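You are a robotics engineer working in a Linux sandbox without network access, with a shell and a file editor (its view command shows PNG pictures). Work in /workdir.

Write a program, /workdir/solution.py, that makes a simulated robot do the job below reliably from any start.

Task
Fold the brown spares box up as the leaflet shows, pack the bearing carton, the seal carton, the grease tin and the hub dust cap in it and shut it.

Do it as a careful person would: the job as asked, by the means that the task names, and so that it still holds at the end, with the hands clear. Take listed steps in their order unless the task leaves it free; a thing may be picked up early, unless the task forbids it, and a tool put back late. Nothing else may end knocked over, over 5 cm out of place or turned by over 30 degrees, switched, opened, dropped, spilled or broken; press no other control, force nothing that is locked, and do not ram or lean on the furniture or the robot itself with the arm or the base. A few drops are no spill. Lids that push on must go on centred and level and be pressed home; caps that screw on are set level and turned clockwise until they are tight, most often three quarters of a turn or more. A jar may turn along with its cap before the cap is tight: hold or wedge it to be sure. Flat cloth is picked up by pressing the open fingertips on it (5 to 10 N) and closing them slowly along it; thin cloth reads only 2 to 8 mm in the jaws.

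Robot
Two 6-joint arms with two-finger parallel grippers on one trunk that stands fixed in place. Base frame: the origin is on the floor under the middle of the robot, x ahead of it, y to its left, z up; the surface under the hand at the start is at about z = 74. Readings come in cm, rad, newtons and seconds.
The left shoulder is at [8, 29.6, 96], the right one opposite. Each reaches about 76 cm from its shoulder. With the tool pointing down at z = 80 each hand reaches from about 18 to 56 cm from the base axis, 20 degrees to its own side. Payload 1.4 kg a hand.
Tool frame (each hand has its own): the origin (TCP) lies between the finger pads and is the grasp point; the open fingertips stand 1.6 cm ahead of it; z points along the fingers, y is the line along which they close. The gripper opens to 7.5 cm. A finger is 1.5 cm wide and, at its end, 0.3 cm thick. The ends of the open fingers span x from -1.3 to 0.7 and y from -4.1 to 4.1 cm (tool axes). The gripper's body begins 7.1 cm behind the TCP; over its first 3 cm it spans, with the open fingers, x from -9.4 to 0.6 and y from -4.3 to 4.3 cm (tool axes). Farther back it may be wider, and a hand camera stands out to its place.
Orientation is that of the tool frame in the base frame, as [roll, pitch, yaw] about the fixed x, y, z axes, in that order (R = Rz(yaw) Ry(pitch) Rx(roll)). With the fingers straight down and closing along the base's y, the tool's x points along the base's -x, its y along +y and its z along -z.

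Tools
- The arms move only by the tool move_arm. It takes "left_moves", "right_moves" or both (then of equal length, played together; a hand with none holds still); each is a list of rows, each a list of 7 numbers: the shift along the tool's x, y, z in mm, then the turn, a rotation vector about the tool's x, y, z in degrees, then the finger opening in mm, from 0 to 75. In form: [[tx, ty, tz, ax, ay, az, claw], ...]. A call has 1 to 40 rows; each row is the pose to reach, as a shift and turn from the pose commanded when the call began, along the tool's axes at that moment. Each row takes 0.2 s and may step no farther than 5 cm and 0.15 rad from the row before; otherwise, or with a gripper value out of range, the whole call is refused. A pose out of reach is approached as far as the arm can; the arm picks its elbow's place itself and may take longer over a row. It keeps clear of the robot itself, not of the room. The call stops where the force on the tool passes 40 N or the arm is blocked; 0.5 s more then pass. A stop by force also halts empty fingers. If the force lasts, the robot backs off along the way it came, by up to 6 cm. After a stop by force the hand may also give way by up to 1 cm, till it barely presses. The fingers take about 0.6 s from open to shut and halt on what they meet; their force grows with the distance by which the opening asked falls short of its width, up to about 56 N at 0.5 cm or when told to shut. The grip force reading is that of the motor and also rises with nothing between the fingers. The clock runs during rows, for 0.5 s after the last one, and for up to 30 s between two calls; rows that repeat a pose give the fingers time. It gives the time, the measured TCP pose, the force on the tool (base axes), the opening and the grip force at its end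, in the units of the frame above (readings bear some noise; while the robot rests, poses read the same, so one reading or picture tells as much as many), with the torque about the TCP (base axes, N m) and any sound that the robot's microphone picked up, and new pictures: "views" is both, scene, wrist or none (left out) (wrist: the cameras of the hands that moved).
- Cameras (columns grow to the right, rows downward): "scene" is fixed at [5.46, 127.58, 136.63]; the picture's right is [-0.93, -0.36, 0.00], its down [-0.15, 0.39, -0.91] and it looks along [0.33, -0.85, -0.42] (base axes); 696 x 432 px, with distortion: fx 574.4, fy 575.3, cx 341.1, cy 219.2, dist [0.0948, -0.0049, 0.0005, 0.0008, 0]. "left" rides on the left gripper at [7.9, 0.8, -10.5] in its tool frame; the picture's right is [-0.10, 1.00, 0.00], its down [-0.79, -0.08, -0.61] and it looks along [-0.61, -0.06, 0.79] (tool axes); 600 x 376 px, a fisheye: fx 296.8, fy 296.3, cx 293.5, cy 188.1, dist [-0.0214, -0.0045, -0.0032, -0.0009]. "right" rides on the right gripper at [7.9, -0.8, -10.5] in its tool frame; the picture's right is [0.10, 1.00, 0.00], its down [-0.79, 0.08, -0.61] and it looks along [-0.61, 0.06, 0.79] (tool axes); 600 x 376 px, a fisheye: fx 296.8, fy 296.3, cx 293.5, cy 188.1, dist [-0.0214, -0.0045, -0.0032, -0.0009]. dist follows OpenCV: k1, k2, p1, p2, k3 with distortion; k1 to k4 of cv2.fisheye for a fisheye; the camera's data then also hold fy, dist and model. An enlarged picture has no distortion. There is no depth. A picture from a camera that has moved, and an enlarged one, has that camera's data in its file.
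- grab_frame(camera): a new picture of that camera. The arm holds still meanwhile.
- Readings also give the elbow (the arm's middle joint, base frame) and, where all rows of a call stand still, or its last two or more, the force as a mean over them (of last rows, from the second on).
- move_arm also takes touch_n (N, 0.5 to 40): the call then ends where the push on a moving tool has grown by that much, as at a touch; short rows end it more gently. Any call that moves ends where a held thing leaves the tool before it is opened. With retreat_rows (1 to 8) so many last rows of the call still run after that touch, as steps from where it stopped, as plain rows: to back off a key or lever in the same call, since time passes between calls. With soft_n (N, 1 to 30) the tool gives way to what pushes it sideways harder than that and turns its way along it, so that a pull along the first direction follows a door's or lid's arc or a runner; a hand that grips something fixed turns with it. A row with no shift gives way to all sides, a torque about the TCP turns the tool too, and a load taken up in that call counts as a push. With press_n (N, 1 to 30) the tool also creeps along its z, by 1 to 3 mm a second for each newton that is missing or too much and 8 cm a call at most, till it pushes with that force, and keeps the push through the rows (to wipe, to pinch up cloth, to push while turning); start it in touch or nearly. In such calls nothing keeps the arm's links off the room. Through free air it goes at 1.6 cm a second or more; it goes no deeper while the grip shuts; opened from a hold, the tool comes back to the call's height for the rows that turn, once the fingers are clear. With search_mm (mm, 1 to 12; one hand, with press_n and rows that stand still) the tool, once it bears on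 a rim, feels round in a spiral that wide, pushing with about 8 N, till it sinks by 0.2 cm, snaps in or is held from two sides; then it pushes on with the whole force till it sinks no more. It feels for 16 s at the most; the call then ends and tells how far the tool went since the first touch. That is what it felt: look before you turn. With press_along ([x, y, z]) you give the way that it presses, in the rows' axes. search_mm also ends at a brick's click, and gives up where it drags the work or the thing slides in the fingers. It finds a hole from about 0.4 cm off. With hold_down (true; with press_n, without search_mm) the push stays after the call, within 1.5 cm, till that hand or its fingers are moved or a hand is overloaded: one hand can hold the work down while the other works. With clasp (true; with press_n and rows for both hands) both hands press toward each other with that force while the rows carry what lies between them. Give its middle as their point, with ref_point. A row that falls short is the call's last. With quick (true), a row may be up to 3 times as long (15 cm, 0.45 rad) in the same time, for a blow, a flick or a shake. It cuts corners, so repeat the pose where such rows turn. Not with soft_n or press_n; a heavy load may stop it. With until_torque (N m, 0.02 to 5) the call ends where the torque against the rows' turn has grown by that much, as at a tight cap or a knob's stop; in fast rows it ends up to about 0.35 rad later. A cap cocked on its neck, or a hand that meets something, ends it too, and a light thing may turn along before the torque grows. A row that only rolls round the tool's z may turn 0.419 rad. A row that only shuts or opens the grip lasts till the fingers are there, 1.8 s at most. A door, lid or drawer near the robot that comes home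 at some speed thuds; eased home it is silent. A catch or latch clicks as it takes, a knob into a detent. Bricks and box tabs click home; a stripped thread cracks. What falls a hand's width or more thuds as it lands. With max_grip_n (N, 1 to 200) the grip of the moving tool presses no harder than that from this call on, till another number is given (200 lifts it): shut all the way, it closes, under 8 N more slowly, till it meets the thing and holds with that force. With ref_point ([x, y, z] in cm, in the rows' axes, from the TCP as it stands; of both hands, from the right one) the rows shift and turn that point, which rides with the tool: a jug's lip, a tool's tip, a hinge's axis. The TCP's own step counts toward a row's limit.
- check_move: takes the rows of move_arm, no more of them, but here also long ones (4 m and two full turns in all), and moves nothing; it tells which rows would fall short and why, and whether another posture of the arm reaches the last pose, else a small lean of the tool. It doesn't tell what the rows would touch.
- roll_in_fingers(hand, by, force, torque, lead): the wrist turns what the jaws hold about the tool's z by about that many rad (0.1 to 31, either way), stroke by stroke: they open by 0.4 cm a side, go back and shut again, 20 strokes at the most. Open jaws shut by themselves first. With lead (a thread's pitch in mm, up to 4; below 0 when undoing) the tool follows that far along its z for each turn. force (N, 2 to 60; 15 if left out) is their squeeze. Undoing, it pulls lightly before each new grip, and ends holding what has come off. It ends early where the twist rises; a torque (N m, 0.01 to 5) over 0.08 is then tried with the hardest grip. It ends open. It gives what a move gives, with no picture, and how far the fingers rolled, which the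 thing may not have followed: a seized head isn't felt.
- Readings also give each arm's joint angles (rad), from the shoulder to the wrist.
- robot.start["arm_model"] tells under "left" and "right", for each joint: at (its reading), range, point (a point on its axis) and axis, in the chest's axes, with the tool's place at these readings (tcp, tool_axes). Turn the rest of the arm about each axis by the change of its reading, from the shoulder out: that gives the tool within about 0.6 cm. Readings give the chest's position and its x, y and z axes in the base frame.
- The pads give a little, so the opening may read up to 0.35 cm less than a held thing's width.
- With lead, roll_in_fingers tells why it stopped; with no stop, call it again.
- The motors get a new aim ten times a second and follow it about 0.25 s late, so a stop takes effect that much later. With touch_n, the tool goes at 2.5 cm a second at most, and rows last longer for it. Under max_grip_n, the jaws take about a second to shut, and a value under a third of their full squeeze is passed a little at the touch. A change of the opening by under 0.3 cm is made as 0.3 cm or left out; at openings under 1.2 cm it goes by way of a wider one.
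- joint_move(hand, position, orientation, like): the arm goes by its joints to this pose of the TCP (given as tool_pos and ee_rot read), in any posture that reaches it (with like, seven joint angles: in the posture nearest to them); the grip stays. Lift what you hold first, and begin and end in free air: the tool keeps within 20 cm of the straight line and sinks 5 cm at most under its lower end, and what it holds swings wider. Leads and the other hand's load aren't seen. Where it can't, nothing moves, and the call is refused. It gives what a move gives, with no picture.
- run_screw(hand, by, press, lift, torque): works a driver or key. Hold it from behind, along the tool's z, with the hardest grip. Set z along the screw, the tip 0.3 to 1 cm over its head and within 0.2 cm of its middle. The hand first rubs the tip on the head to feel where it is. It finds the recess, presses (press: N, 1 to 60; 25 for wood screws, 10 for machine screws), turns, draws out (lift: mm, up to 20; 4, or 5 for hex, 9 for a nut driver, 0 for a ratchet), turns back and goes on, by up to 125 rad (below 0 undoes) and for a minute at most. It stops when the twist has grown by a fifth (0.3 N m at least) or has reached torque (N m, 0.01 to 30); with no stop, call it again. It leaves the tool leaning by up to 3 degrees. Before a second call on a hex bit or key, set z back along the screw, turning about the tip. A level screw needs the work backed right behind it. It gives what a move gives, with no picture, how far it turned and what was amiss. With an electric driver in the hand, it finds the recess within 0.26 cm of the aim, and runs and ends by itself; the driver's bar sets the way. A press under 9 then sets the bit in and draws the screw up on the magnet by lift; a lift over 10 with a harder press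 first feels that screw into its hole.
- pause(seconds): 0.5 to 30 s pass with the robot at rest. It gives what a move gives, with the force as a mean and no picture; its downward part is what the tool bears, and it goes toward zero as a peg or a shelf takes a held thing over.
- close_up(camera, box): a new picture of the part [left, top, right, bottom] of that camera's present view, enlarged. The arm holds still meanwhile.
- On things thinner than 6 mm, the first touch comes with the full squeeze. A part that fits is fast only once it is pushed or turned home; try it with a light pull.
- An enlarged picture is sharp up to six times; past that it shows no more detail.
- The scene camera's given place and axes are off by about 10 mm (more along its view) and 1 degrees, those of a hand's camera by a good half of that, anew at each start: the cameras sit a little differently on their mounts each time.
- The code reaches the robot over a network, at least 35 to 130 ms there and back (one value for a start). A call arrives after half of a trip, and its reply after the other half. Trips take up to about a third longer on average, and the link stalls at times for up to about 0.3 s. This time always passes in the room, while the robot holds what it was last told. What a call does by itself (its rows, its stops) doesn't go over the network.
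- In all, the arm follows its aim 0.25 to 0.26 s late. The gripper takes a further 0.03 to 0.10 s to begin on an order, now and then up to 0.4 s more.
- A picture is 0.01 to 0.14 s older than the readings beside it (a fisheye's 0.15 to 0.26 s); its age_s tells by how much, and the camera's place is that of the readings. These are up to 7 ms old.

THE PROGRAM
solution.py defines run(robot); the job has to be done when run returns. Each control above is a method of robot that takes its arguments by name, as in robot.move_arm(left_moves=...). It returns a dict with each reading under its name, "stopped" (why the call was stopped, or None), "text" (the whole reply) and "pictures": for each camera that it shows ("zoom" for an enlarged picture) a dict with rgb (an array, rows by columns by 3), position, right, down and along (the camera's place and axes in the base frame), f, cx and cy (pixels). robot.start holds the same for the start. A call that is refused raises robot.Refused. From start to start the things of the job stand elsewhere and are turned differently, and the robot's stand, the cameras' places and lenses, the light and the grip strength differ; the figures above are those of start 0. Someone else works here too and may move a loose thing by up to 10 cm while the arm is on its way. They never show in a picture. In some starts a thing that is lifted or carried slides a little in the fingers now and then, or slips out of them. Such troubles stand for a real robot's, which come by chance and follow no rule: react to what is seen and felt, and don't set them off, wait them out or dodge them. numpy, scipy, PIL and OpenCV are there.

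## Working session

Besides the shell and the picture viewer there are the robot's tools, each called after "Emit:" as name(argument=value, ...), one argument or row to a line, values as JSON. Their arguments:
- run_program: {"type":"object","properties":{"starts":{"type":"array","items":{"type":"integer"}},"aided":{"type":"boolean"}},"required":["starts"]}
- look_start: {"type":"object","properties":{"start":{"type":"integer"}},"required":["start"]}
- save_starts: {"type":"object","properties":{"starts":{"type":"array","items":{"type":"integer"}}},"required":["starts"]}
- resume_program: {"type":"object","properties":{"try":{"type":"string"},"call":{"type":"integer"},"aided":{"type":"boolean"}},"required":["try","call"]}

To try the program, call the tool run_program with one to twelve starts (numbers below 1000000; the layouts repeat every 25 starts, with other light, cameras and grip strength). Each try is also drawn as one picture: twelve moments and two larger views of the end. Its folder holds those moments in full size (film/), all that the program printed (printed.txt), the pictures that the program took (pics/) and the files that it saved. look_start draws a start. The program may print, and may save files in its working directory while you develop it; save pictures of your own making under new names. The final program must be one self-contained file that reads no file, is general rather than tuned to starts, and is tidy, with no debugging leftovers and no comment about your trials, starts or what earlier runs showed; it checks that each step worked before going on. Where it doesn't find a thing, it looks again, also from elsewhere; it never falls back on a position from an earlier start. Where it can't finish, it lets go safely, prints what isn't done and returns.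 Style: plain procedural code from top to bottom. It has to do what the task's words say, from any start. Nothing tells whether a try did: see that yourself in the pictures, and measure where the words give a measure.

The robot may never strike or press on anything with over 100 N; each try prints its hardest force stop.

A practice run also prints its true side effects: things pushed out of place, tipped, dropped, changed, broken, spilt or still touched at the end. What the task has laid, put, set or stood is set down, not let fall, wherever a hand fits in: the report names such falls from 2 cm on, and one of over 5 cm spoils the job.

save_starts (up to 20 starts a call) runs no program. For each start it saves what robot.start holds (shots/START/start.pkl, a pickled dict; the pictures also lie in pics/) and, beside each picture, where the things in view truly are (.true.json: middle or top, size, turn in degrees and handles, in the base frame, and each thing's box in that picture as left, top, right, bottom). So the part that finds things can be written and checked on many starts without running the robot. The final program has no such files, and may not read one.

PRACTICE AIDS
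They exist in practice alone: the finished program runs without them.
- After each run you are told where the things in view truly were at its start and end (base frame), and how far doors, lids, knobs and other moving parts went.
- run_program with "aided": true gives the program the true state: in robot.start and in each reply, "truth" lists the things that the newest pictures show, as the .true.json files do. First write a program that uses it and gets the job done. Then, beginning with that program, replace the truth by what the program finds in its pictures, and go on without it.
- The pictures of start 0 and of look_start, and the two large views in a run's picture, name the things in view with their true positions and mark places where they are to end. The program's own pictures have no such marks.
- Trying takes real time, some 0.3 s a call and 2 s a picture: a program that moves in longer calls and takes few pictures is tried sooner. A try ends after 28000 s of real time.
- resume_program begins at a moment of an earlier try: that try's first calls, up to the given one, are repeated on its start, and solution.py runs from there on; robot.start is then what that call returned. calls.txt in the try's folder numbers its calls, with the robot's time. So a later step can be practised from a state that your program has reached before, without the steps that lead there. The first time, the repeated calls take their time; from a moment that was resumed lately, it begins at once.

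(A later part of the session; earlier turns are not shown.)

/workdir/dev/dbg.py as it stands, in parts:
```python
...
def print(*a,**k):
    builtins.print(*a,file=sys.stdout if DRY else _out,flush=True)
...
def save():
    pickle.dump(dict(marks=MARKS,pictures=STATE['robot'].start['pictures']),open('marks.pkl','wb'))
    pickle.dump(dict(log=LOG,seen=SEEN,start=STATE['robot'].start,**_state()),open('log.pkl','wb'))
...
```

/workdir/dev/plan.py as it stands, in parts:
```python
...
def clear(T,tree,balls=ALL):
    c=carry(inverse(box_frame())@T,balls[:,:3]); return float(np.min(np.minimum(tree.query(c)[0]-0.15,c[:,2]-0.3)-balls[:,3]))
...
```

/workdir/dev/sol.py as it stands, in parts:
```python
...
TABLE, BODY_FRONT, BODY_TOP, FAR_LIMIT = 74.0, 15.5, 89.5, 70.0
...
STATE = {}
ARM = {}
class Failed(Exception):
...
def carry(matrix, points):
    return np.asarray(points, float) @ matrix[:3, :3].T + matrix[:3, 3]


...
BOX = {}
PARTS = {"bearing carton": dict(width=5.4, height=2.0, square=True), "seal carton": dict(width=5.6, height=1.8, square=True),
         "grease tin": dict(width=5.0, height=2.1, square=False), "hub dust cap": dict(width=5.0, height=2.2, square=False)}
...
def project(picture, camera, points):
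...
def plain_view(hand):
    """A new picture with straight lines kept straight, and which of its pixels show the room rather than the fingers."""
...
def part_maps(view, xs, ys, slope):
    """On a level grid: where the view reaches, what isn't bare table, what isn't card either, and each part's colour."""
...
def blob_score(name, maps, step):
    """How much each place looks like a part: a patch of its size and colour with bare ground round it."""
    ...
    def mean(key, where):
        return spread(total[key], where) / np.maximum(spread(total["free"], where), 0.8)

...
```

```bash
cd /workdir; cat src/c_find.py
```

```text
# ---------------------------------------------------------------- following the box while it is folded

PLAIN = dict(f=300.0, cx=400.0, cy=230.0)


def plain_view(hand):
    """A new picture with straight lines kept straight, and which of its pixels show the room rather than the fingers."""
    picture, arm = snap(hand), ARM[hand]
    if "unwarp" not in arm:
        rays = np.stack([*np.meshgrid(np.arange(800) - PLAIN["cx"], np.arange(460) - PLAIN["cy"]), np.full((460, 800), PLAIN["f"])], -1)
        arm["unwarp"] = project(picture, np.eye(4), rays).astype(np.float32)
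    free = cv2.remap(np.ones(picture["rgb"].shape[:2], np.uint8), arm["unwarp"], None, cv2.INTER_NEAREST)
    for finger in np.split(finger_balls(opening(hand)), 2):
        points = [ball[:3] + ball[3] * way for ball in finger for way in (X, Y, Z, -X, -Y, -Z, 1.7 * np.sign(ball[1]) * Y + X)]
        cv2.fillConvexPoly(free, cv2.convexHull(project(PLAIN, arm["mount"], points).astype(np.int32)), 0)
    free[380:] = free[312:, 280:520] = 0
    return dict(PLAIN, rgb=cv2.remap(picture["rgb"], arm["unwarp"], None, cv2.INTER_LINEAR), free=cv2.erode(free, np.ones((5, 5))),
                camera=picture["camera"])


def ramp(value, low, high):
    return np.clip((value - low) / (high - low), 0, 1)


def leave_out(view, corners):
    outline = project(view, view["camera"], corners)
    cv2.fillConvexPoly(view["free"], cv2.convexHull(np.clip(outline, -3000, 3000).astype(np.int32)), 0)


def box_view(hand):
    """A plain view with +1 where it shows card and -1 where it shows the table; the parts are left out."""
    view = plain_view(hand)
    for name, part in PARTS.items():
        if "place" in part:
            leave_out(view, part_corners(name, part["place"]))
    r, g, b = np.moveaxis(cv2.blur(view["rgb"].astype(np.float32), (3, 3)), -1, 0)
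    warmth = (r - b) / (r + b + 20)
    view["signs"] = (ramp(warmth, 0.05, 0.13) * (r < 1.9 * g) - ramp(-warmth, 0.02, 0.08)) * view["free"]
    return view


def cover(signs, outlines):
    """The sum of the signs under convex outlines (pixels), and the number of pixels there."""
    mask = np.zeros(signs.shape, np.uint8)
    for outline in outlines:
        cv2.fillConvexPoly(mask, cv2.convexHull((16 * np.clip(outline, -3000, 3000)).astype(np.int32)), 1, shift=4)
    area = cv2.countNonZero(mask)
    return cv2.mean(signs, mask)[0] * area, area


def box_cover(views, place, angles, key="signs"):
    frames, frame = panel_frames(angles), box_frame(place)
    slabs = [carry(frame @ frames[name], panel["slab"]) for name, panel in PANELS.items()]
    cuts = np.cumsum([len(slab) for slab in slabs])[:-1]
    return sum(cover(view[key], np.split(project(view, view["camera"], np.vstack(slabs)), cuts))[0] for view in views)


def climb(score, best, steps, rounds):
    """Raise a score by trying steps along each number, halving the steps in each round."""
    best, steps = np.array(best, float), np.diag(steps)
    value = score(best)
    for _ in range(rounds):
        before = None
        while before is None or np.any(before != best):
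            before = best
            for step in [*steps, *-steps, None]:
                trial = 2 * best - before if step is None else best + step
                new = score(trial)
                if new > value:
                    best, value = trial, new
        steps = steps / 2
    return best, value


def fit_box(views, names=()):
    """The box's place and the angles of the named panels that match its outline in the views best."""
    frame, known = on_table(*BOX["place"]), np.array([BOX["angles"][name] for name in names], float)
    in_a_row = all(PANELS[name]["crease"][0] == 0 for name in names)
    summed = np.tri(len(names)) if in_a_row else np.eye(len(names))  # panels in a row are searched by their angles to the table
    single = np.linalg.inv(summed)

    def state(values):
        middle = carry(frame, [values[0], values[1] + 6, 0])
        yaw = BOX["place"][2] + values[2]
        return np.r_[(middle - about(Z, yaw) @ (6 * Y))[:2], yaw], {**BOX["angles"], **dict(zip(names, single @ values[3:]))}

    def score(values):
        return box_cover(views, *state(values)) - 2 * np.abs(single @ values[3:] - known).sum() - 15 * np.abs(values[:3]).sum()

    fits = []
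    for angles in (known, 0 * known, 0 * known + 88) if names else (known,):
        values = np.r_[0, 0, 0, summed @ angles]
        for _ in range(2):
            values[:3] = climb(lambda place: score(np.r_[place, values[3:]]), values[:3], (3, 3, 8), 4)[0]
            for i, way in enumerate(summed.T):
                values = max([values] + [values + np.r_[0, 0, 0, (angle - single[i] @ values[3:]) * way]
                                         for angle in range(-18, 110, 6)], key=score)
        fits.append(climb(score, values, (0.4, 0.4, 1.2) + (4,) * len(names), 4))
    return state(max(fits, key=lambda fit: fit[1])[0])


def viewpoint(hand, target, height, distances):
    """A free pose from which a hand's camera sees a point at a slant, above its fingers."""
    things = cKDTree(obstacles())
    for distance, turned in product(distances, (0, -25, 25)):
        heading = about(Z, bearing(hand, target) + turned * SIDE[hand])
        rotation = heading @ about(Y, 20 - np.degrees(np.arctan2(distance, height))) @ DOWN
        tool = pose(target + height * Z - distance * heading @ X, rotation) @ pose(-ARM[hand]["mount"][:3, 3])
        q = solve(hand, tool)
        if slack(q) > 0.1 and clearance(hand, q, 7.5, things)[0] > 2:
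            return tool
    return rest_pose(hand)


def look(*names):
    """Look at the box with both hands' cameras; update its place and the angles of the named panels."""
    for height in (30, 38, 24):
        for hand in sorted(HANDS, key=lambda hand: ARM[hand]["aim"][2, 3]):
            swing(hand, viewpoint(hand, carry(box_frame(), (0, 6, 3)), height, (26, 32, 20, 38, 14, 8, 2)), rest=2)
        views = [box_view(hand) for hand in HANDS]
        place, angles = fit_box(views, names)
        seen = box_cover([dict(view, free=view["free"].astype(np.float32)) for view in views], place, angles, "free")
        share = box_cover(views, place, angles) / max(seen, 1)
        judge(views, names, place, angles, share)  # dev
        if seen > 20000 and share > 0.7:
            BOX.update(place=place, angles=angles)
            return
    raise Failed("the box was not found")


def check_box(hand):
    """Make sure by one picture that the box still lies where it was seen."""
    view = box_view(hand)
    place, angles = fit_box([view])
    gain = box_cover([view], place, angles) - box_cover([view], BOX["place"], angles)
    print(f"    check {hand} {np.round(place - BOX['place'], 1)} gain {gain:.0f}")  # dev
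    if gain > 3000 and np.linalg.norm((place - BOX["place"]) * (1, 1, 0.3)) > (1.3 if angles["lid"] < 10 else 2.2):
        raise Failed("the box has moved")


# ---------------------------------------------------------------- finding the parts

def part_maps(view, xs, ys, slope):
    """On a level grid: where the view reaches, what isn't bare table, what isn't card either, and each part's colour."""
    eye, grid = view["camera"][:3, 3], np.stack(np.meshgrid(xs, ys, indexing="ij"), -1)
    frames = panel_frames(BOX["angles"])
    for name, panel in PANELS.items():
        corners = carry(box_frame() @ frames[name], panel["corners"])
        if corners[:, 2].max() > TABLE + 8 and carry(inverse(view["camera"]), corners)[:, 2].min() > 1:
            leave_out(view, corners + 0.2 * (corners - corners.mean(0)))
    for name, part in PARTS.items():
        if "packed" in part:
            leave_out(view, part_corners(name, part["place"]))
    rgb = cv2.GaussianBlur(top_view(view, xs, ys, TABLE + 1.5).astype(np.float32), (0, 0), 0.7)
    free = top_view(dict(view, rgb=view["free"].astype(np.float32)), xs, ys, TABLE + 1.5) > 0.99
    free &= np.linalg.norm(grid - eye[:2], axis=-1) < slope * (eye[2] - TABLE)
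    free = cv2.erode(free.astype(np.uint8), np.ones((3, 3))) > 0
    r, g, b = np.moveaxis(rgb, -1, 0)
    light = r + g + b + 30
    tone = np.stack([(r - b) / light, (2 * g - r - b) / light, 0.12 * np.log(light)], -1)
    card, table = card_and_table(rgb)
    table &= free
    usual = np.median(tone[table], 0) if table.any() else np.zeros(3)
    coarse = (int(np.ptp(ys) / 1.5), int(np.ptp(xs) / 1.5))
    ground = median_filter(cv2.resize(np.where(table[..., None], tone, usual), coarse, interpolation=cv2.INTER_AREA), (11, 11, 1))
    warm, green, bright = np.moveaxis(tone - cv2.resize(ground, (len(ys), len(xs))), -1, 0)
    busy = ramp(np.sqrt(warm ** 2 + green ** 2 + np.maximum(bright, 0) ** 2), 0.025, 0.05)
    card &= free & (cKDTree(box_dots()[:, :2]).query(grid, distance_upper_bound=6)[0] < 6)
    if card.any():  # in warm light bright metal is brownish too, but paler
        card &= tone[..., 0] > 0.6 * np.median(tone[card, 0])
    card = cv2.dilate(cv2.morphologyEx(card.astype(np.uint8), cv2.MORPH_OPEN, np.ones((5, 5))), np.ones((3, 3)))
    maps = dict(zip(PARTS, [ramp(-tone[..., 1], 0.08, 0.16) * (r > b), ramp(-warm, 0.04, 0.1), ramp(green, 0.08, 0.2)]))
    maps["hub dust cap"] = 0.3 * ramp(bright, 0.02, 0.06) - sum(maps.values())
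    maps.update(free=1, busy=busy, thing=busy * (1 - card))
    return {key: (layer * free).astype(np.float32) for key, layer in maps.items()}


def blob_score(name, maps, step):
    """How much each place looks like a part: a patch of its size and colour with bare ground round it."""
    radius = np.hypot(*np.meshgrid(*[np.arange(-int(6 / step), int(6 / step) + 1) * step] * 2))
    rim = 4.5 if PARTS[name]["square"] else 3.6
    ring, total = (radius > rim) & (radius < rim + 1.3), {key: sum(layers[key] for layers in maps) for key in ("free", "thing", name)}

    def spread(layer, where):
        return cv2.filter2D(layer.astype(np.float32), -1, where / where.sum(), borderType=cv2.BORDER_CONSTANT)

    def mean(key, where):
        return spread(total[key], where) / np.maximum(spread(total["free"], where), 0.8)

    unseen = 1 - spread(total["free"] > 0, ring)
    return mean("thing", radius < 2.2) - 2.5 * mean("thing", ring) - 0.8 * unseen + np.minimum(2 * mean(name, radius < 3.2), 0.5)


def survey():
    """Look over the table from several places, and from more if a part is missing.

    Notes where the table is bare, where the parts that are not yet packed lie and which hand is to take them."""
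    xs, ys, maps = np.arange(14, 86, 0.4), np.arange(-72, 72, 0.4), []
    grid = np.stack(np.meshgrid(xs, ys, indexing="ij"), -1)
    for places in (((26, 42, 1, 10), (26, 14, 1, 0), (44, 10, 14, 0), (44, 40, 14, 5)),
                   ((24, 52, 1, 25), (38, 52, 8, 20), (48, 27, 20, 0), (36, 2, 14, -20))):
        for hand in HANDS:
            to_rest(OTHER[hand])
            for x, y, lean, heading in places:
                tip = [x, y * SIDE[hand], 99]
                swing(hand, hand_pose(hand, tip, lean, 0, heading * SIDE[hand] - bearing(hand, tip)), 75, rest=2)
                maps.append(part_maps(plain_view(hand), xs, ys, 1.7))
        to_rest(HANDS[-1])
        taken, missing = np.zeros(grid.shape[:2], bool), []
        for name, part in PARTS.items():
            if "packed" not in part:
                known = np.linalg.norm(grid - part["place"][:2], axis=-1) < 3.5 if "place" in part else 0
                score = np.where(taken, 0, blob_score(name, maps, 0.4) + (-0.3 if part.get("missed") else 0.2) * known)
                best = np.unravel_index(score.argmax(), score.shape)
                print(f"  survey {name} {grid[best].round(1)} {score[best]:.2f} next {score[np.linalg.norm(grid - grid[best], axis=-1) > 5].max():.2f}")  # dev
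                if score[best] < (0.9 if len(maps) == 8 else 0.6):
                    missing.append(name)
                    continue
                part["place"] = np.r_[grid[best], 0]
            taken |= np.linalg.norm(grid - part["place"][:2], axis=-1) < 5
        if not missing:
            break
    else:
        raise Failed(f"the {missing[0]} was not found")
    busy = 2 * sum(layers["busy"] for layers in maps) >= sum(layers["free"] for layers in maps)
    STATE["busy"] = cKDTree(grid[median_filter(busy, 5) & ~taken])
    if not any("packed" in part for part in PARTS.values()):
        for i, part in enumerate(sorted(PARTS.values(), key=lambda part: -part["place"][1])):
            part["hand"] = HANDS[i // 2]


def on_floor(place):
    """A place on the table as x and y of the box frame."""
    return carry(inverse(box_frame()), np.r_[place[:2], TABLE])[:2]


def is_inside(place):
    x, y = on_floor(place)
    return abs(x) < 6.3 and -6.5 < y < 6.8


def sight_part(name, search):
    """Measure a part's place in one picture of its hand's camera, searching round the known place or only at it."""
    part, step = PARTS[name], 0.15
    view, start = plain_view(part["hand"]), part["place"]
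    xs, ys = (np.arange(-16, 16, step) + start[i] for i in (0, 1))
    maps, grid = part_maps(view, xs, ys, 6), np.stack(np.meshgrid(xs, ys, indexing="ij"), -1)
    signs, eye = 2 * maps["thing"] - maps["free"], view["camera"][:3, 3]

    def covered(place):
        rays = part_corners(name, place) - eye
        spots = eye + rays * (TABLE + 1.5 - eye[2]) / rays[:, 2:]
        return cover(signs, [(spots[:, 1::-1] - (ys[0], xs[0])) / step])

    if search:
        score = blob_score(name, [maps], step) - 0.01 * np.linalg.norm(grid - start[:2], axis=-1)
        start = np.r_[grid[np.unravel_index(score.argmax(), score.shape)], 0]
    place, value = max((climb(lambda place: covered(place)[0], start + turned * Z, (0.6, 0.6, 10), 4)
                        for turned in ((0, 30, 60) if search and part["square"] else (0,))), key=lambda fit: fit[1])
    judge_part(name, view, place, score.max() if search else 0, value / max(covered(place)[1], 1))  # dev
    least = (0.1 if is_inside(place) else 0.4) * covered(place)[1]  # in the box, the walls may hide some of it
    if value <= least or (score.max() < 0.6 if search else np.linalg.norm((place - start)[:2]) > 2):
        return False
    part["place"] = place
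    return True


def find_part(name):
    """Look down on a part from above and measure its place."""
    part, hand = PARTS[name], PARTS[name]["hand"]
    for height in (30, 24):
        swing(hand, viewpoint(hand, np.r_[part["place"][:2], TABLE + 1], height, (10, 15, 20, 25, 30, 36, 4)), 75, rest=2)
        part["missed"] = not sight_part(name, True)
        if not part["missed"]:
            return
    raise Failed(f"the {name} is not where it was")
```

```bash
cd /workdir; cat dev/survey_test.py; cat dev/replay.py; ls runs/072_start3019 runs/072_start3019/pics | head -60; cat src/b_see.py | head -150
```

```text
import sys,pickle,glob,os; sys.path.insert(0,'/workdir/dev')
os.environ['OMP_NUM_THREADS']='1'
import sol; from sol import *
from multiprocessing import Pool
cv2.setNumThreads(1)
def one(f):
    d=pickle.load(open(f,'rb')); BOX.update(d['box'])
    xs, ys = np.arange(14, 86, 0.4), np.arange(-72, 72, 0.4); grid = np.stack(np.meshgrid(xs, ys, indexing="ij"), -1)
    maps=[part_maps(v,xs,ys,1.7) for v in d['views']]; out=[]
    for name in PARTS:
        if name not in d['true']: continue
        sc=blob_score(name,maps,0.4); dist={k:np.linalg.norm(grid-p,axis=-1) for k,p in d['true'].items()}
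        far=np.min(list(dist.values()),0)>5; false=np.where(far,sc,-9); i=np.unravel_index(false.argmax(),sc.shape)
        out.append((name,os.path.basename(f)[:-4],sc[dist[name]<2.5].max(),false.max(),grid[i].round().tolist(),d['true'][name].round().tolist(),max(sc[dist[k]<3].max() for k in dist if k!=name)))
    return out
if __name__=='__main__':
    R=sum(Pool(os.cpu_count()).map(one,sorted(glob.glob('/tmp/surveys/*.pkl'))),[])
    for name in PARTS:
        r=[x for x in R if x[0]==name]; print(name,len(r),'true min %.2f med %.2f, false max %.2f'%(min(x[2] for x in r),np.median([x[2] for x in r]),max(x[3] for x in r)))
        for x in sorted(r,key=lambda x:x[2]-x[3])[:5]: print('   ',x[1],'%.2f false %.2f'%x[2:4],x[4],'true at',x[5],'other part %.2f'%x[6])
# offline replay of the surveys in logged runs
import sys,pickle,glob,os; sys.path.insert(0,'/workdir/dev')
import sol; from sol import *
def load(run):
    d=pickle.load(open(f'/workdir/runs/{run}/log.pkl','rb')); m=pickle.load(open(f'/workdir/runs/{run}/marks.pkl','rb'))['marks']
    n0=min(m); s=m[n0]
    ARM.clear(); ARM.update(s['ARM']); BOX.clear(); BOX.update(s['BOX']); STATE.update(s['STATE'])
    for k in PARTS: PARTS[k]={a:b for a,b in PARTS[k].items() if a in('width','height','square')}
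    shots=[e for e in d['log'] if e['n']>n0 and e['name']=='grab_frame' and e['args']['camera']!='scene'][:8]
    truth={}
    for e in d['log']:
        if e['n']<=shots[-1]['n']:
            for x in e['r'].get('truth') or []: truth[x['name']]=x
    G=s['STATE']['gauge']; true={k:carry(G,[*truth[k]['centre'][:2],TABLE])[:2] for k in PARTS if k in truth}
    views=[]
    for e in shots:
        h=e['args']['camera']; STATE['reading']=[l['r'] for l in d['log'] if l['n']<e['n'] and 'left_opening' in l['r']][-1]; sol.snap=lambda hand,e=e:dict(e['r']['pictures'][hand],camera=e['cams'][hand])
        views.append(plain_view(h))
    return views,true
if __name__=='__main__':
    os.makedirs('/tmp/surveys',exist_ok=True)
    for run in sorted(glob.glob('/workdir/runs/06[0-9]_start*')):
        run=os.path.basename(run)
        if os.path.exists(f'/tmp/surveys/{run}.pkl') or not os.path.exists(f'/workdir/runs/{run}/log.pkl') or run[:3] in('065','066'): continue
        try: v,t=load(run)
        except Exception as e: print(run,repr(e)); continue
        pickle.dump(dict(views=v,true=t,box=dict(BOX)),open(f'/tmp/surveys/{run}.pkl','wb'))
runs/072_start3019:
calls.txt
film
film.png
log.pkl
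marks.pkl
out.txt
pics
printed.txt
solution.py

runs/072_start3019/pics:
000_left.json
000_left.png
000_right.json
000_right.png
000_scene.json
000_scene.png
005_left.json
005_left.png
008_left.json
008_left.png
011_left.json
011_left.png
014_left.json
014_left.png
016_left.json
016_left.png
019_left.json
019_left.png
021_left.json
021_left.png
024_left.json
024_left.png
028_zoom.json
028_zoom.png
029_left.json
029_left.png
034_right.json
034_right.png
037_right.json
037_right.png
040_right.json
040_right.png
043_right.json
043_right.png
046_right.json
046_right.png
048_right.json
048_right.png
051_right.json
051_right.png
054_right.json
054_right.png
058_zoom.json
058_zoom.png
059_right.json
059_right.png
064_left.json
064_left.png


# ---------------------------------------------------------------- the box as hinged panels

def box_panels():
    """Each panel's parent, the middle of its crease, the way out from the crease, its length and its corners, all flat."""
    def both(half):
        return half + [(-x, y) for x, y in half[::-1]]

    rows = [("floor", None, (0, 0), Y, both([(8.65, -9.15), (8.65, 9.15)])),
            ("front wall", "floor", (0, -9.15), -Y, both([(8.8, -14.47), (8.8, -9.15)])),
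            ("wall top", "front wall", (0, -14.47), -Y, both([(8.36, -15.13), (8.8, -14.47)])),
            ("inner wall", "wall top", (0, -15.13), -Y, both([(3.0, -20.24), (3.2, -20.54), (6.33, -20.54), (6.53, -20.24),
                                                              (8.09, -20.24), (8.36, -15.13)])),
            ("back wall", "floor", (0, 9.15), Y, both([(8.63, 9.15), (8.63, 14.46)])),
            ("lid", "back wall", (0, 14.46), Y, both([(8.24, 14.46), (8.24, 31.75)])),
            ("lid flap", "lid", (0, 31.75), Y, both([(7.77, 31.75), (6.57, 36.3)]))]
    for side, s in (("near", 1), ("far", -1)):
        ear = [(9, 8.82), (13.77, 8.82), (13.77, 12.83), (12.77, 14.8), (9, 14.8)]
        wing = [(8.17, 15.14), (9, 15.34), (10, 15.93), (10.9, 16.97), (12.7, 20.13), (12.7, 29.43), (8.17, 31.02)]
        for name, parent, crease, out, corners in [
                ("side", "floor", (8.65, 0), X, [(8.65, -8.82), (13.95, -8.82), (13.95, 8.82), (8.65, 8.82)]),
                ("front ear", side + " side", (11.4, -8.82), -Y, [(x, -y) for x, y in ear[::-1]]),
                ("back ear", side + " side", (11.4, 8.82), Y, ear), ("lid wing", "lid", (8.17, 24.8), X, wing)]:
            rows.append((f"{side} {name}", parent, (s * crease[0], crease[1]), out * [s, 1, 1],
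                         [(s * x, y) for x, y in corners[::s]]))
    panels = {}
    for name, parent, crease, out, corners in rows:
        crease, corners = np.r_[crease, 0.15], np.c_[corners, np.full(len(corners), 0.15)]
        length = 5.11 if name == "inner wall" else np.max((corners - crease) @ out)
        outline = corners[:, :2].astype(np.float32)
        grid = product(*(np.arange(low, high, 1.2) for low, high in zip(outline.min(0), outline.max(0))))
        dots = [(x, y, 0.15) for x, y in grid if cv2.pointPolygonTest(outline, (float(x), float(y)), False) > 0]
        for a, b in zip(corners, np.roll(corners, 1, 0)):
            dots += list(np.linspace(a, b, int(np.linalg.norm(b - a)) + 1, endpoint=False))
        panels[name] = dict(parent=parent, crease=crease, out=out, axis=np.cross(out, Z), length=length, corners=corners,
                            dots=np.array(dots), slab=np.vstack([corners - 0.15 * Z, corners + 0.15 * Z]))
    return panels


PANELS = box_panels()
BOX = {}
PARTS = {"bearing carton": dict(width=5.4, height=2.0, square=True), "seal carton": dict(width=5.6, height=1.8, square=True),
         "grease tin": dict(width=5.0, height=2.1, square=False), "hub dust cap": dict(width=5.0, height=2.2, square=False)}


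def box_frame(place=None):
    return on_table(*(BOX["place"] if place is None else place)) @ np.diag([BOX["mirror"], 1, 1, 1])


def from_box(way):
    return box_frame()[:3, :3] @ way


def panel_frames(angles):
    """What carries each panel from its flat place to its folded place, in the box frame."""
    frames = {None: np.eye(4)}
    for name, panel in PANELS.items():
        rotation = turn(panel["axis"] * np.radians(angles[name]))
        frames[name] = frames[panel["parent"]] @ pose(panel["crease"] - rotation @ panel["crease"], rotation)
    return frames


def part_corners(name, place):
    part = PARTS[name]
    turns = np.radians(np.arange(45, 360, 90) if part["square"] else np.arange(0, 360, 15))
    rim = part["width"] / (2 ** 0.5 if part["square"] else 2) * np.c_[np.cos(turns), np.sin(turns), 0 * turns]
    return carry(on_table(*place), np.vstack([rim, rim + part["height"] * Z]))


def obstacles(but=None):
    """Points on everything that stands on the table, in the base frame."""
    points = [[(200, 0, 0)]]
    if "place" in BOX:
        frames = panel_frames(BOX["angles"])
        points += [carry(box_frame() @ frames[name], panel["dots"]) for name, panel in PANELS.items()]
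    for name, part in PARTS.items():
        if "place" in part and name not in (but, STATE.get("taking")):
            top = np.split(part_corners(name, part["place"]), 2)[1]
            points += [np.linspace(top, np.roll(top, shift, 0), 6).reshape(-1, 3) for shift in (1, len(top) // 2)]
    return np.vstack(points)


# ---------------------------------------------------------------- cameras

def camera_pose(picture):
    u, _, v = np.linalg.svd(np.array([picture["right"], picture["down"], picture["along"]], float).T)
    return pose(picture["position"], u @ v)


def project(picture, camera, points):
    local = (np.asarray(points, float) - camera[:3, 3]) @ camera[:3, :3]
    k = picture.get("dist")
    if picture.get("model") == "fisheye":
        radius = np.hypot(local[..., 0], local[..., 1]) + 1e-9
        angle = np.arctan2(radius, local[..., 2])
        a = np.minimum(angle, 1.1) ** 2
        x, y = (local[..., i] * angle * (1 + a * (k[0] + a * (k[1] + a * (k[2] + a * k[3])))) / radius for i in (0, 1))
    else:
        x, y = (local[..., i] / np.maximum(local[..., 2], 1e-3) for i in (0, 1))
        if k is not None and len(k):
            a = np.minimum(x * x + y * y, 2)
            gain = 1 + a * (k[0] + a * (k[1] + a * k[4]))
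            x, y = x * gain + 2 * k[2] * x * y + k[3] * (a + 2 * x * x), y * gain + k[2] * (a + 2 * y * y) + 2 * k[3] * x * y
    return np.stack([picture["f"] * x + picture["cx"], picture.get("fy", picture["f"]) * y + picture["cy"]], -1)


def camera_now(hand):
    if hand == "scene": return STATE["scene"]  # dev
    return tool_now(hand) @ ARM[hand]["mount"]


def snap(hand):
    """A new picture from a hand's camera, rid of its colour cast, with the camera's best known pose."""
    picture = call("grab_frame", camera=hand)["pictures"][hand]
    return dict(picture, rgb=np.clip(picture["rgb"] * ARM[hand]["gains"], 0, 255).astype(np.uint8), camera=camera_now(hand))


def enlarge(hand, points):
    """An enlarged picture of the part of a camera's view that holds the points."""
    whole = STATE["robot"].start["pictures"][hand]
    height, width = whole["rgb"].shape[:2]
    pixels = project(whole, camera_now(hand), points)
    low = np.clip(pixels.min(0), 0, [width - 40, height - 40])
    high = np.clip(pixels.max(0), low + 40, [width, height])
    picture = call("close_up", camera=hand, box=[*map(int, low), *map(int, high)])["pictures"]["zoom"]
    return dict(picture, camera=camera_now(hand))


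def top_view(picture, xs, ys, z):
    """The picture as laid on the level plane at height z, indexed by x and y; black where it doesn't reach."""
    grid = np.stack([*np.meshgrid(xs, ys, indexing="ij"), np.full((len(xs), len(ys)), z)], -1)
    pixels = project(picture, picture["camera"], grid).astype(np.float32)
    return cv2.remap(picture["rgb"], pixels[..., 0], pixels[..., 1], cv2.INTER_LINEAR)


def card_and_table(rgb):
    r, g, b = np.moveaxis(rgb.astype(np.float32), -1, 0)
    card = (r > 1.18 * b) & (g > 1.06 * b) & (r > 1.04 * g) & (r < 1.6 * g) & (r > 50)
    return card, (b > 1.12 * r) & (b > 40)


# ---------------------------------------------------------------- the flat blank and the calibration of the arms

HALF_OUTLINE = np.array([
    (0, -20.24), (3.0, -20.24), (3.2, -20.54), (6.33, -20.54), (6.53, -20.24), (8.09, -20.24), (8.36, -15.13),
    (8.8, -14.6), (9, -14.8), (12.77, -14.8), (13.77, -12.83), (13.77, -8.82), (13.95, -8.82), (13.95, 8.82),
    (13.77, 8.82), (13.77, 12.83), (12.77, 14.8), (9, 14.8), (9, 15.34), (10, 15.93), (10.9, 16.97), (12.7, 20.13),
    (12.7, 29.43), (8.25, 31.02), (8.24, 31.75), (7.77, 31.75), (6.57, 36.3), (0, 36.3)])
OUTLINE = np.vstack([HALF_OUTLINE, HALF_OUTLINE[::-1] * [-1, 1]])
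```

```bash
cd /workdir; cat > dev/replay2.py <<'E'
# offline replay of the surveys (all views) of logged runs
import sys,pickle,glob,os; sys.path.insert(0,'/workdir/dev')
import sol; from sol import *
def load(run,count=16):
    d=pickle.load(open(f'/workdir/runs/{run}/log.pkl','rb')); m=pickle.load(open(f'/workdir/runs/{run}/marks.pkl','rb'))['marks']
    n0=min(m); s=m[n0]
    ARM.clear(); ARM.update(s['ARM']); BOX.clear(); BOX.update(s['BOX']); STATE.update(s['STATE'])
    for k in PARTS: PARTS[k]={a:b for a,b in PARTS[k].items() if a in('width','height','square')}
    shots=[e for e in d['log'] if e['n']>n0 and e['name']=='grab_frame' and e['args']['camera']!='scene'][:count]
    truth={}
    for e in d['log']:
        if e['n']<=shots[-1]['n']:
            for x in e['r'].get('truth') or []: truth[x['name']]=x
    G=s['STATE']['gauge']; true={k:carry(G,[*truth[k]['centre'][:2],TABLE])[:2] for k in PARTS if k in truth}
    views=[]
    for e in shots:
        h=e['args']['camera']; STATE['reading']=[l['r'] for l in d['log'] if l['n']<e['n'] and 'left_opening' in l['r']][-1]
        p=e['r']['pictures'][h]
        sol.snap=lambda hand,e=e,p=p:dict(p,rgb=np.clip(p['rgb']*ARM[hand].get('gains',1),0,255).astype(np.uint8),camera=e['cams'][hand])
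        views.append(plain_view(h))
    return views,true
if __name__=='__main__':
    for run in sorted(glob.glob('/workdir/runs/'+sys.argv[1]+'_start*')):
        run=os.path.basename(run)
        v,t=load(run,8); pickle.dump(dict(views=v,true=t,box=dict(BOX)),open(f'/tmp/surveys/{run}.pkl','wb')); print(run,t)
E
ls /tmp/surveys | wc -l; python3 dev/replay2.py 072; python3 dev/survey_test.py
cat > /tmp/v.py <<'E'
import sys; sys.path.insert(0,'/workdir/dev')
from replay2 import *
from PIL import Image
for run in ('072_start3019','072_start2012'):
    v,t=load(run)
    ims=[]
    for x in v[:4]+v[8:12]:
        im=x['rgb'].copy(); im[x['free']==0]//=3
        p=project(x,x['camera'],np.r_[t['bearing carton'],75]); cv2.circle(im,tuple(int(a) for a in p),25,(255,255,0),1)
        ims.append(cv2.resize(im,(600,345)))
    Image.fromarray(np.vstack([np.hstack(ims[i:i+2]) for i in range(0,8,2)])).save(f'/tmp/{run}.png')
    xs, ys = np.arange(14, 86, 0.4), np.arange(-72, 72, 0.4); grid = np.stack(np.meshgrid(xs, ys, indexing="ij"), -1)
    maps=[part_maps(x,xs,ys,1.7) for x in v]
    for n in (8,16):
        sc=blob_score('bearing carton',maps[:n],0.4); near=np.linalg.norm(grid-t['bearing carton'],axis=-1)<2.5
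        print(run,n,sc[near].max(),sc.max())
    rows=[]
    for n in (8,16):
        tot={k:sum(m[k] for m in maps[:n]) for k in maps[0]}
        f=np.maximum(tot['free'],.8)
        rows.append((np.dstack([tot['bearing carton']/f,tot['thing']/f,(tot['free']>0)*0.4])*255).clip(0,255).astype(np.uint8)[::-1,::-1])
    Image.fromarray(cv2.resize(np.vstack(rows),None,fx=3,fy=3,interpolation=cv2.INTER_NEAREST)).save(f'/tmp/{run}_m.png')
E
python3 /tmp/v.py
```

```text
47
072_start2012 {'bearing carton': array([74.41206622, 20.3266385 ]), 'seal carton': array([33.2079242 , 28.14959707]), 'grease tin': array([ 26.21786061, -10.46489517]), 'hub dust cap': array([ 30.99531074, -43.82813797])}
072_start3002 {'bearing carton': array([66.57355903, 44.73140522]), 'seal carton': array([29.37580449, 16.68970311]), 'grease tin': array([ 62.91403295, -20.22841212]), 'hub dust cap': array([ 26.09182241, -18.96160068])}
072_start3019 {'bearing carton': array([72.74606   , 32.03493353]), 'seal carton': array([30.79860654, 17.96719921]), 'grease tin': array([ 48.82160319, -38.02183178]), 'hub dust cap': array([ 55.71827521, -28.69252768])}
072_start5034 {'bearing carton': array([46.8602894, 41.8064093]), 'seal carton': array([60.15553384, 33.2008021 ]), 'grease tin': array([ 50.81058482, -36.62499491]), 'hub dust cap': array([ 41.92801973, -33.022213  ])}
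072_start5045 {'bearing carton': array([24.45689181, 36.29790887]), 'seal carton': array([53.95443074, 53.05932876]), 'grease tin': array([ 23.30538676, -16.82011101]), 'hub dust cap': array([ 45.64183786, -36.04881228])}
072_start5047 {'bearing carton': array([68.22324902, 28.87433534]), 'seal carton': array([58.87477993, 40.96094469]), 'grease tin': array([ 64.69528877, -42.47412993]), 'hub dust cap': array([ 39.60301738, -35.0803544 ])}
072_start5048 {'bearing carton': array([27.40032963, 41.31611492]), 'seal carton': array([41.32725304, 36.90014341]), 'grease tin': array([ 34.60544338, -25.74159408]), 'hub dust cap': array([26.90291369, -8.78780286])}
072_start5054 {'bearing carton': array([54.49329053, 41.86993618]), 'seal carton': array([42.08365121, 23.14239358]), 'grease tin': array([ 52.13484929, -50.45892039]), 'hub dust cap': array([ 34.34707934, -32.13938873])}
bearing carton 55 true min -0.14 med 1.32, false max 0.66
    067_start2012 -0.14 false 0.37 [72.0, -29.0] true at [74.0, 20.0] other part 1.00
    072_start2012 -0.03 false 0.38 [71.0, -29.0] true at [74.0, 20.0] other part 1.00
    062_start12 0.79 false 0.45 [71.0, -29.0] true at [74.0, 20.0] other part 1.00
    072_start3019 0.98 false 0.54 [82.0, -29.0] true at [73.0, 32.0] other part 1.00
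    067_start2019 1.10 false 0.60 [69.0, 28.0] true at [73.0, 32.0] other part 1.00
seal carton 55 true min 1.21 med 1.42, false max 0.58
    062_start6 1.25 false 0.58 [67.0, 24.0] true at [71.0, 27.0] other part 1.00
    060_start6 1.27 false 0.52 [67.0, 24.0] true at [71.0, 27.0] other part 1.00
    067_start2006 1.36 false 0.55 [67.0, 24.0] true at [71.0, 27.0] other part 1.00
    062_start19 1.38 false 0.48 [70.0, 57.0] true at [31.0, 18.0] other part 1.00
    072_start3019 1.46 false 0.54 [82.0, -29.0] true at [31.0, 18.0] other part 1.00
grease tin 55 true min 1.01 med 1.29, false max 0.41
    060_start0 1.01 false 0.21 [74.0, 39.0] true at [68.0, -26.0] other part 1.00
    067_start2006 1.29 false 0.36 [76.0, -25.0] true at [45.0, -43.0] other part 1.00
    067_start2019 1.25 false 0.31 [69.0, 56.0] true at [49.0, -38.0] other part 0.98
    063_start22 1.15 false 0.20 [57.0, -31.0] true at [65.0, -42.0] other part 0.97
    068_start3019 1.29 false 0.33 [82.0, -30.0] true at [49.0, -38.0] other part 0.98
hub dust cap 55 true min 0.99 med 1.09, false max 0.76
    067_start2021 1.10 false 0.71 [75.0, 24.0] true at [44.0, -26.0] other part -0.67
    063_start14 1.17 false 0.76 [72.0, 29.0] true at [34.0, -23.0] other part -0.31
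    072_start3019 1.06 false 0.64 [82.0, -29.0] true at [56.0, -29.0] other part -0.39
    068_start3019 1.08 false 0.65 [82.0, -30.0] true at [56.0, -29.0] other part -0.38
    062_start12 1.16 false 0.68 [72.0, -29.0] true at [31.0, -44.0] other part -0.41
072_start3019 8 0.97874594 0.99968714
072_start3019 16 1.1630794 1.1630794
072_start2012 8 -0.033960663 1.0
072_start2012 16 1.0884929 1.0884929
```

View /tmp/072_start2012.png

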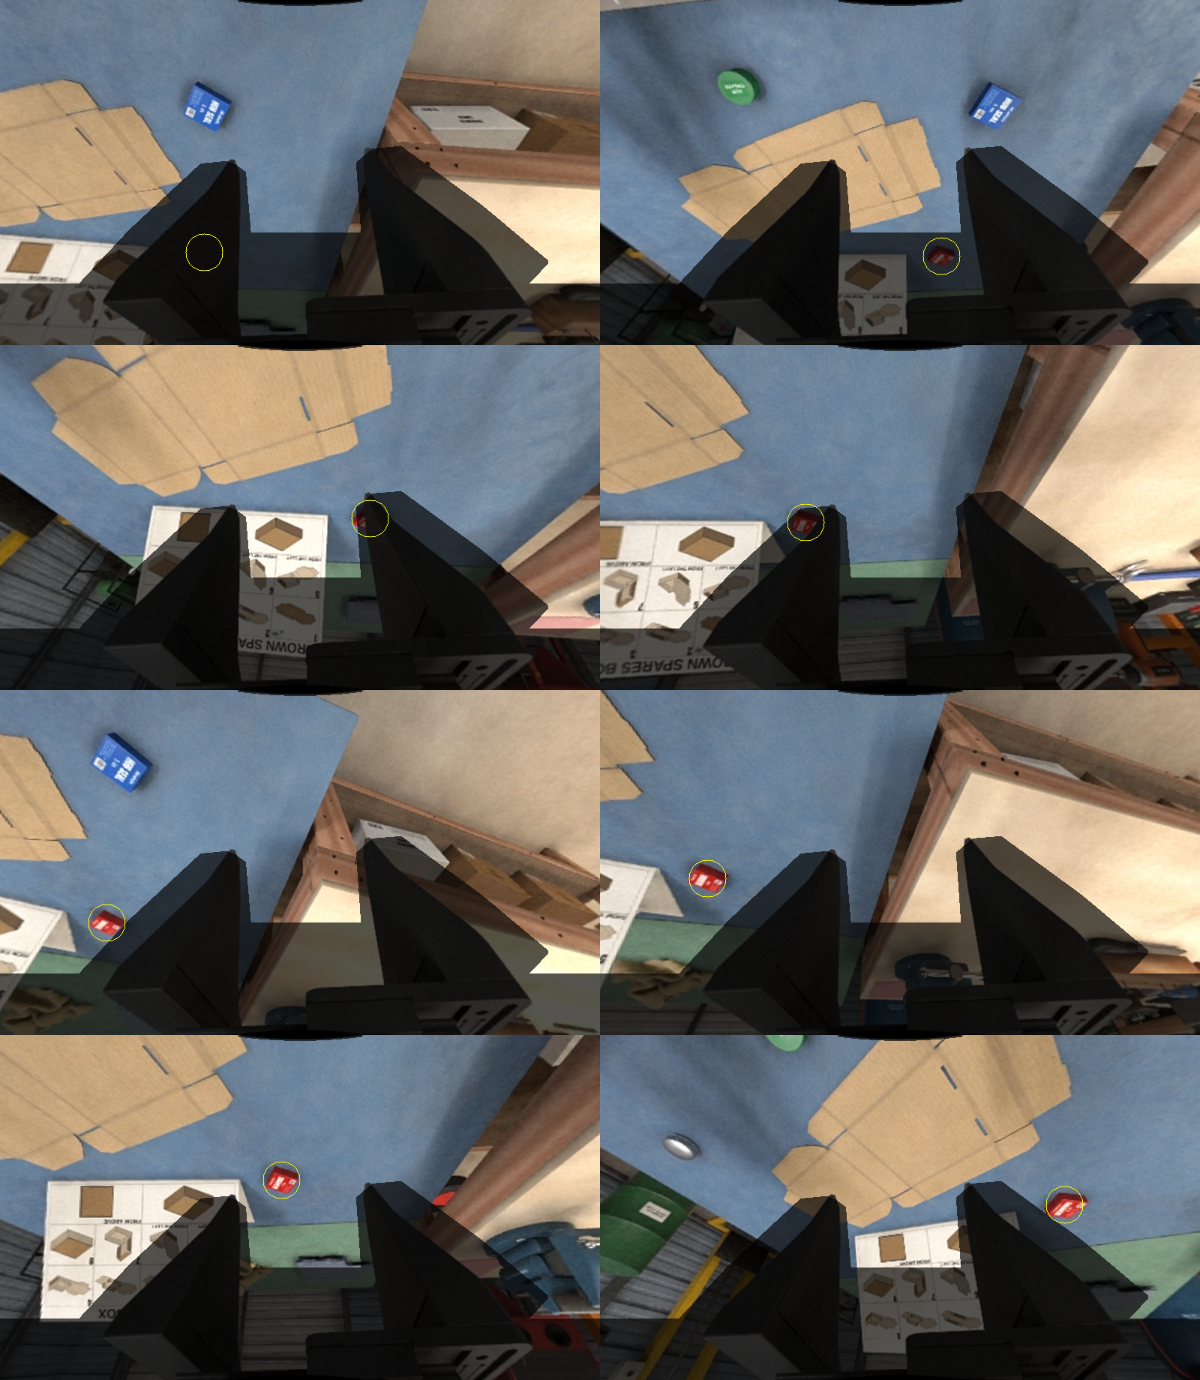

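View /tmp/072_start2012_m.png

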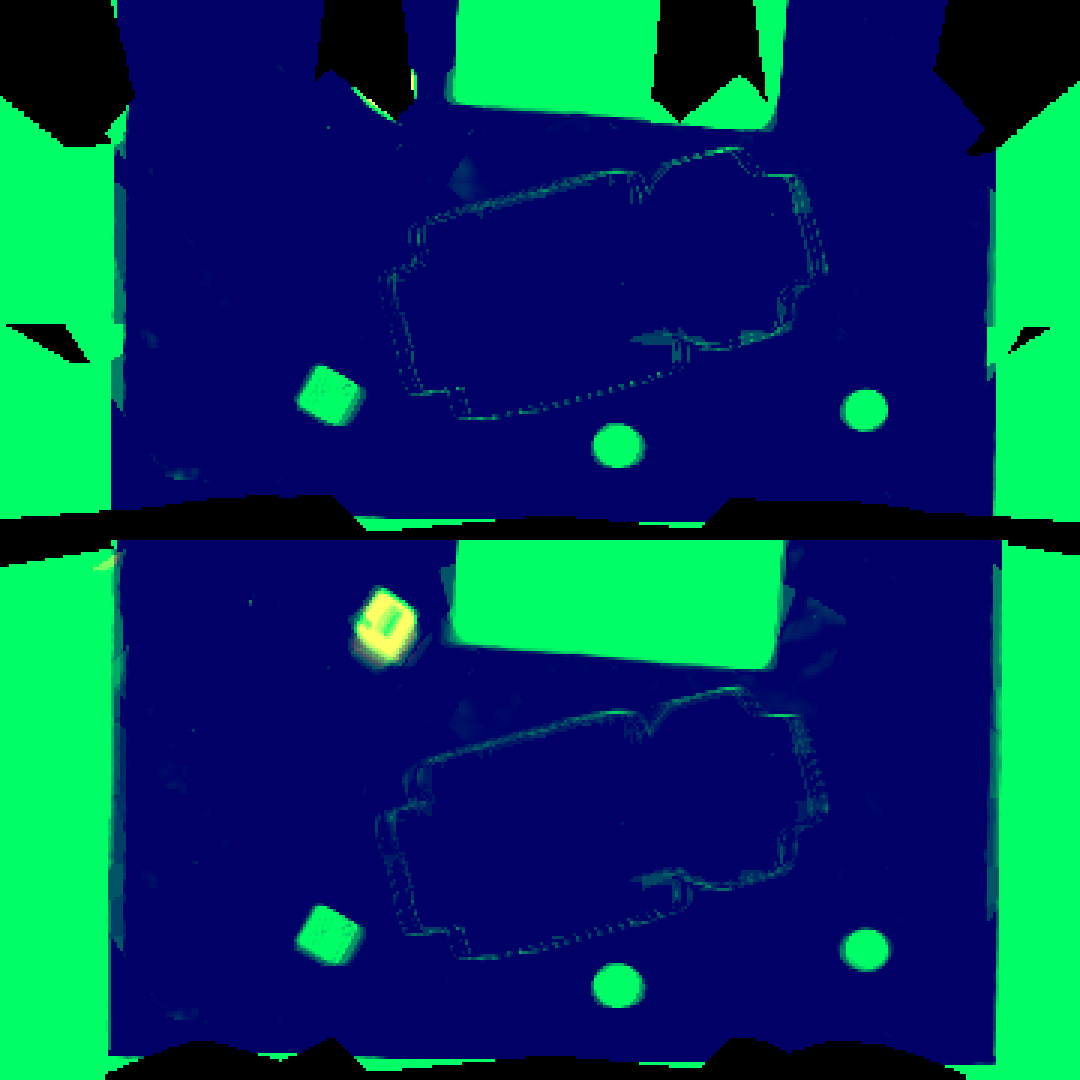

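```bash
cd /workdir; cat > /tmp/col.py <<'E'
import sys,pickle,glob,os; sys.path.insert(0,'/workdir/dev')
os.environ['OMP_NUM_THREADS']='1'
import sol; from sol import *
from multiprocessing import Pool
cv2.setNumThreads(1)
def one(f):
    d=pickle.load(open(f,'rb')); BOX.update(d['box'])
    xs, ys = np.arange(14, 86, 0.4), np.arange(-72, 72, 0.4); grid = np.stack(np.meshgrid(xs, ys, indexing="ij"), -1)
    maps=[part_maps(v,xs,ys,1.7) for v in d['views']]; out=[]
    tot={k:sum(m[k] for m in maps) for k in maps[0]}
    for k,p in d['true'].items():
        w=np.linalg.norm(grid-p,axis=-1)<3.2
        out.append((k,os.path.basename(f)[:-4],[tot[n][w].mean()/max(tot['free'][w].mean(),.8) for n in PARTS],tot['free'][w].mean()))
    return out
R=sum(Pool(os.cpu_count()).map(one,sorted(glob.glob('/tmp/surveys/*.pkl'))),[])
for k in PARTS:
    r=[x for x in R if x[0]==k]; a=np.array([x[2] for x in r]); i=list(PARTS).index(k)
    print(k,'min',a.min(0).round(2),'med',np.median(a,0).round(2),'max',a.max(0).round(2))
    print('    ',[(x[1],round(float(x[2][i]),2),round(float(x[3]),1)) for x in sorted(r,key=lambda x:x[2][i])[:6]])
E
python3 /tmp/col.py; cat dev/sight_test.py
```

```text
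bearing carton min [ 0.01  0.    0.   -0.85] med [ 0.76  0.    0.   -0.72] max [ 0.87  0.    0.   -0.01]
     [('067_start2012', 0.01, 0.0), ('072_start2012', 0.02, 0.0), ('062_start12', 0.22, 0.2), ('060_start6', 0.5, 3.0), ('067_start2006', 0.52, 3.0), ('062_start6', 0.52, 3.0)]
seal carton min [ 0.    0.34  0.   -0.7 ] med [ 0.    0.55  0.   -0.49] max [ 0.    0.72  0.   -0.25]
     [('060_start0', 0.34, 2.1), ('060_start4', 0.4, 4.2), ('068_start3004', 0.4, 4.2), ('067_start2006', 0.41, 1.0), ('072_start5054', 0.43, 4.2), ('060_start6', 0.44, 1.0)]
grease tin min [ 0.    0.    0.74 -0.92] med [ 0.    0.    0.81 -0.81] max [ 0.    0.    0.92 -0.74]
     [('063_start20', 0.74, 2.9), ('072_start5045', 0.74, 2.9), ('072_start2012', 0.75, 3.0), ('063_start14', 0.76, 3.0), ('067_start2012', 0.76, 3.0), ('062_start12', 0.76, 3.0)]
hub dust cap min [0.   0.   0.   0.03] med [0.   0.   0.   0.05] max [0.   0.   0.   0.09]
     [('068_start3013', 0.03, 2.6), ('062_start1', 0.03, 2.5), ('063_start13', 0.03, 2.2), ('060_start1', 0.03, 2.6), ('068_start3015', 0.03, 2.6), ('067_start2001', 0.03, 2.8)]
import sys,pickle,glob,os; sys.path.insert(0,'/workdir/dev')
os.environ['OMP_NUM_THREADS']='1'
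import sol; from sol import *
from multiprocessing import Pool
cv2.setNumThreads(1)
src=open('/workdir/src/c_find.py').read(); i=src.index('def sight_part'); exec(src[i:src.index('def find_part')],sol.__dict__)
def one(run):
    f=f'/tmp/sights/{run}.pkl'
    if not os.path.exists(f):
        d=pickle.load(open(f'/workdir/runs/{run}/log.pkl','rb')); pickle.dump([s for s in d['seen'] if s['kind']=='part' and s['true'] is not None],open(f,'wb'))
    out=[]
    for s in pickle.load(open(f,'rb')):
        BOX.update(s['before']); PARTS.update(pickle.loads(pickle.dumps(s['parts']))); name=s['name']; v=s['views'][0]
        if v['free'].ndim==3: v['free']=v['free'][...,0]
        v['free'][312:,280:520]=0
        search=v['camera'][2,3]>TABLE+27; rec={}
        sol.plain_view=lambda hand:v; sol.judge_part=lambda n,vw,p,sc,q:rec.update(p=p,sc=sc,q=q)
        off=np.linalg.norm((PARTS[name]['place']-s['true'])[:2]); ok=sol.sight_part(name,search)
        out.append((run,s['n'],name,search,is_inside(s['true']),ok,rec['sc'],rec['q'],np.linalg.norm((rec['p']-s['true'])[:2]),off))
    return out
if __name__=='__main__':
    os.makedirs('/tmp/sights',exist_ok=True)
    R=sum(Pool(2).map(one,[os.path.basename(os.path.dirname(r)) for r in sorted(glob.glob('/workdir/runs/0[67][%s]_start*/log.pkl'%sys.argv[1]))]),[])
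    for name in PARTS:
        for search in (0,1):
            for inside in (0,1):
                r=[x for x in R if x[2]==name and x[3]==search and x[4]==inside and x[9]<(14 if search else 2)]
                if r: a=np.array([x[5:9] for x in r],float); print(name,'search'*search or 'close ','in '*inside or 'out',len(r),'ok',int(a[:,0].sum()),'score min %.2f q min %.2f med %.2f err max %.1f med %.1f'%(a[:,1].min(),a[:,2].min(),np.median(a[:,2]),a[:,3].max(),np.median(a[:,3])),[(x[0][-8:],x[1]) for x in r if not x[5]][:4])
    print('moved:',[(x[0][-8:],x[1],x[2][:4],x[5],round(x[7],2),round(x[8],1)) for x in R if x[9]>=(14 if x[3] else 2)])
```

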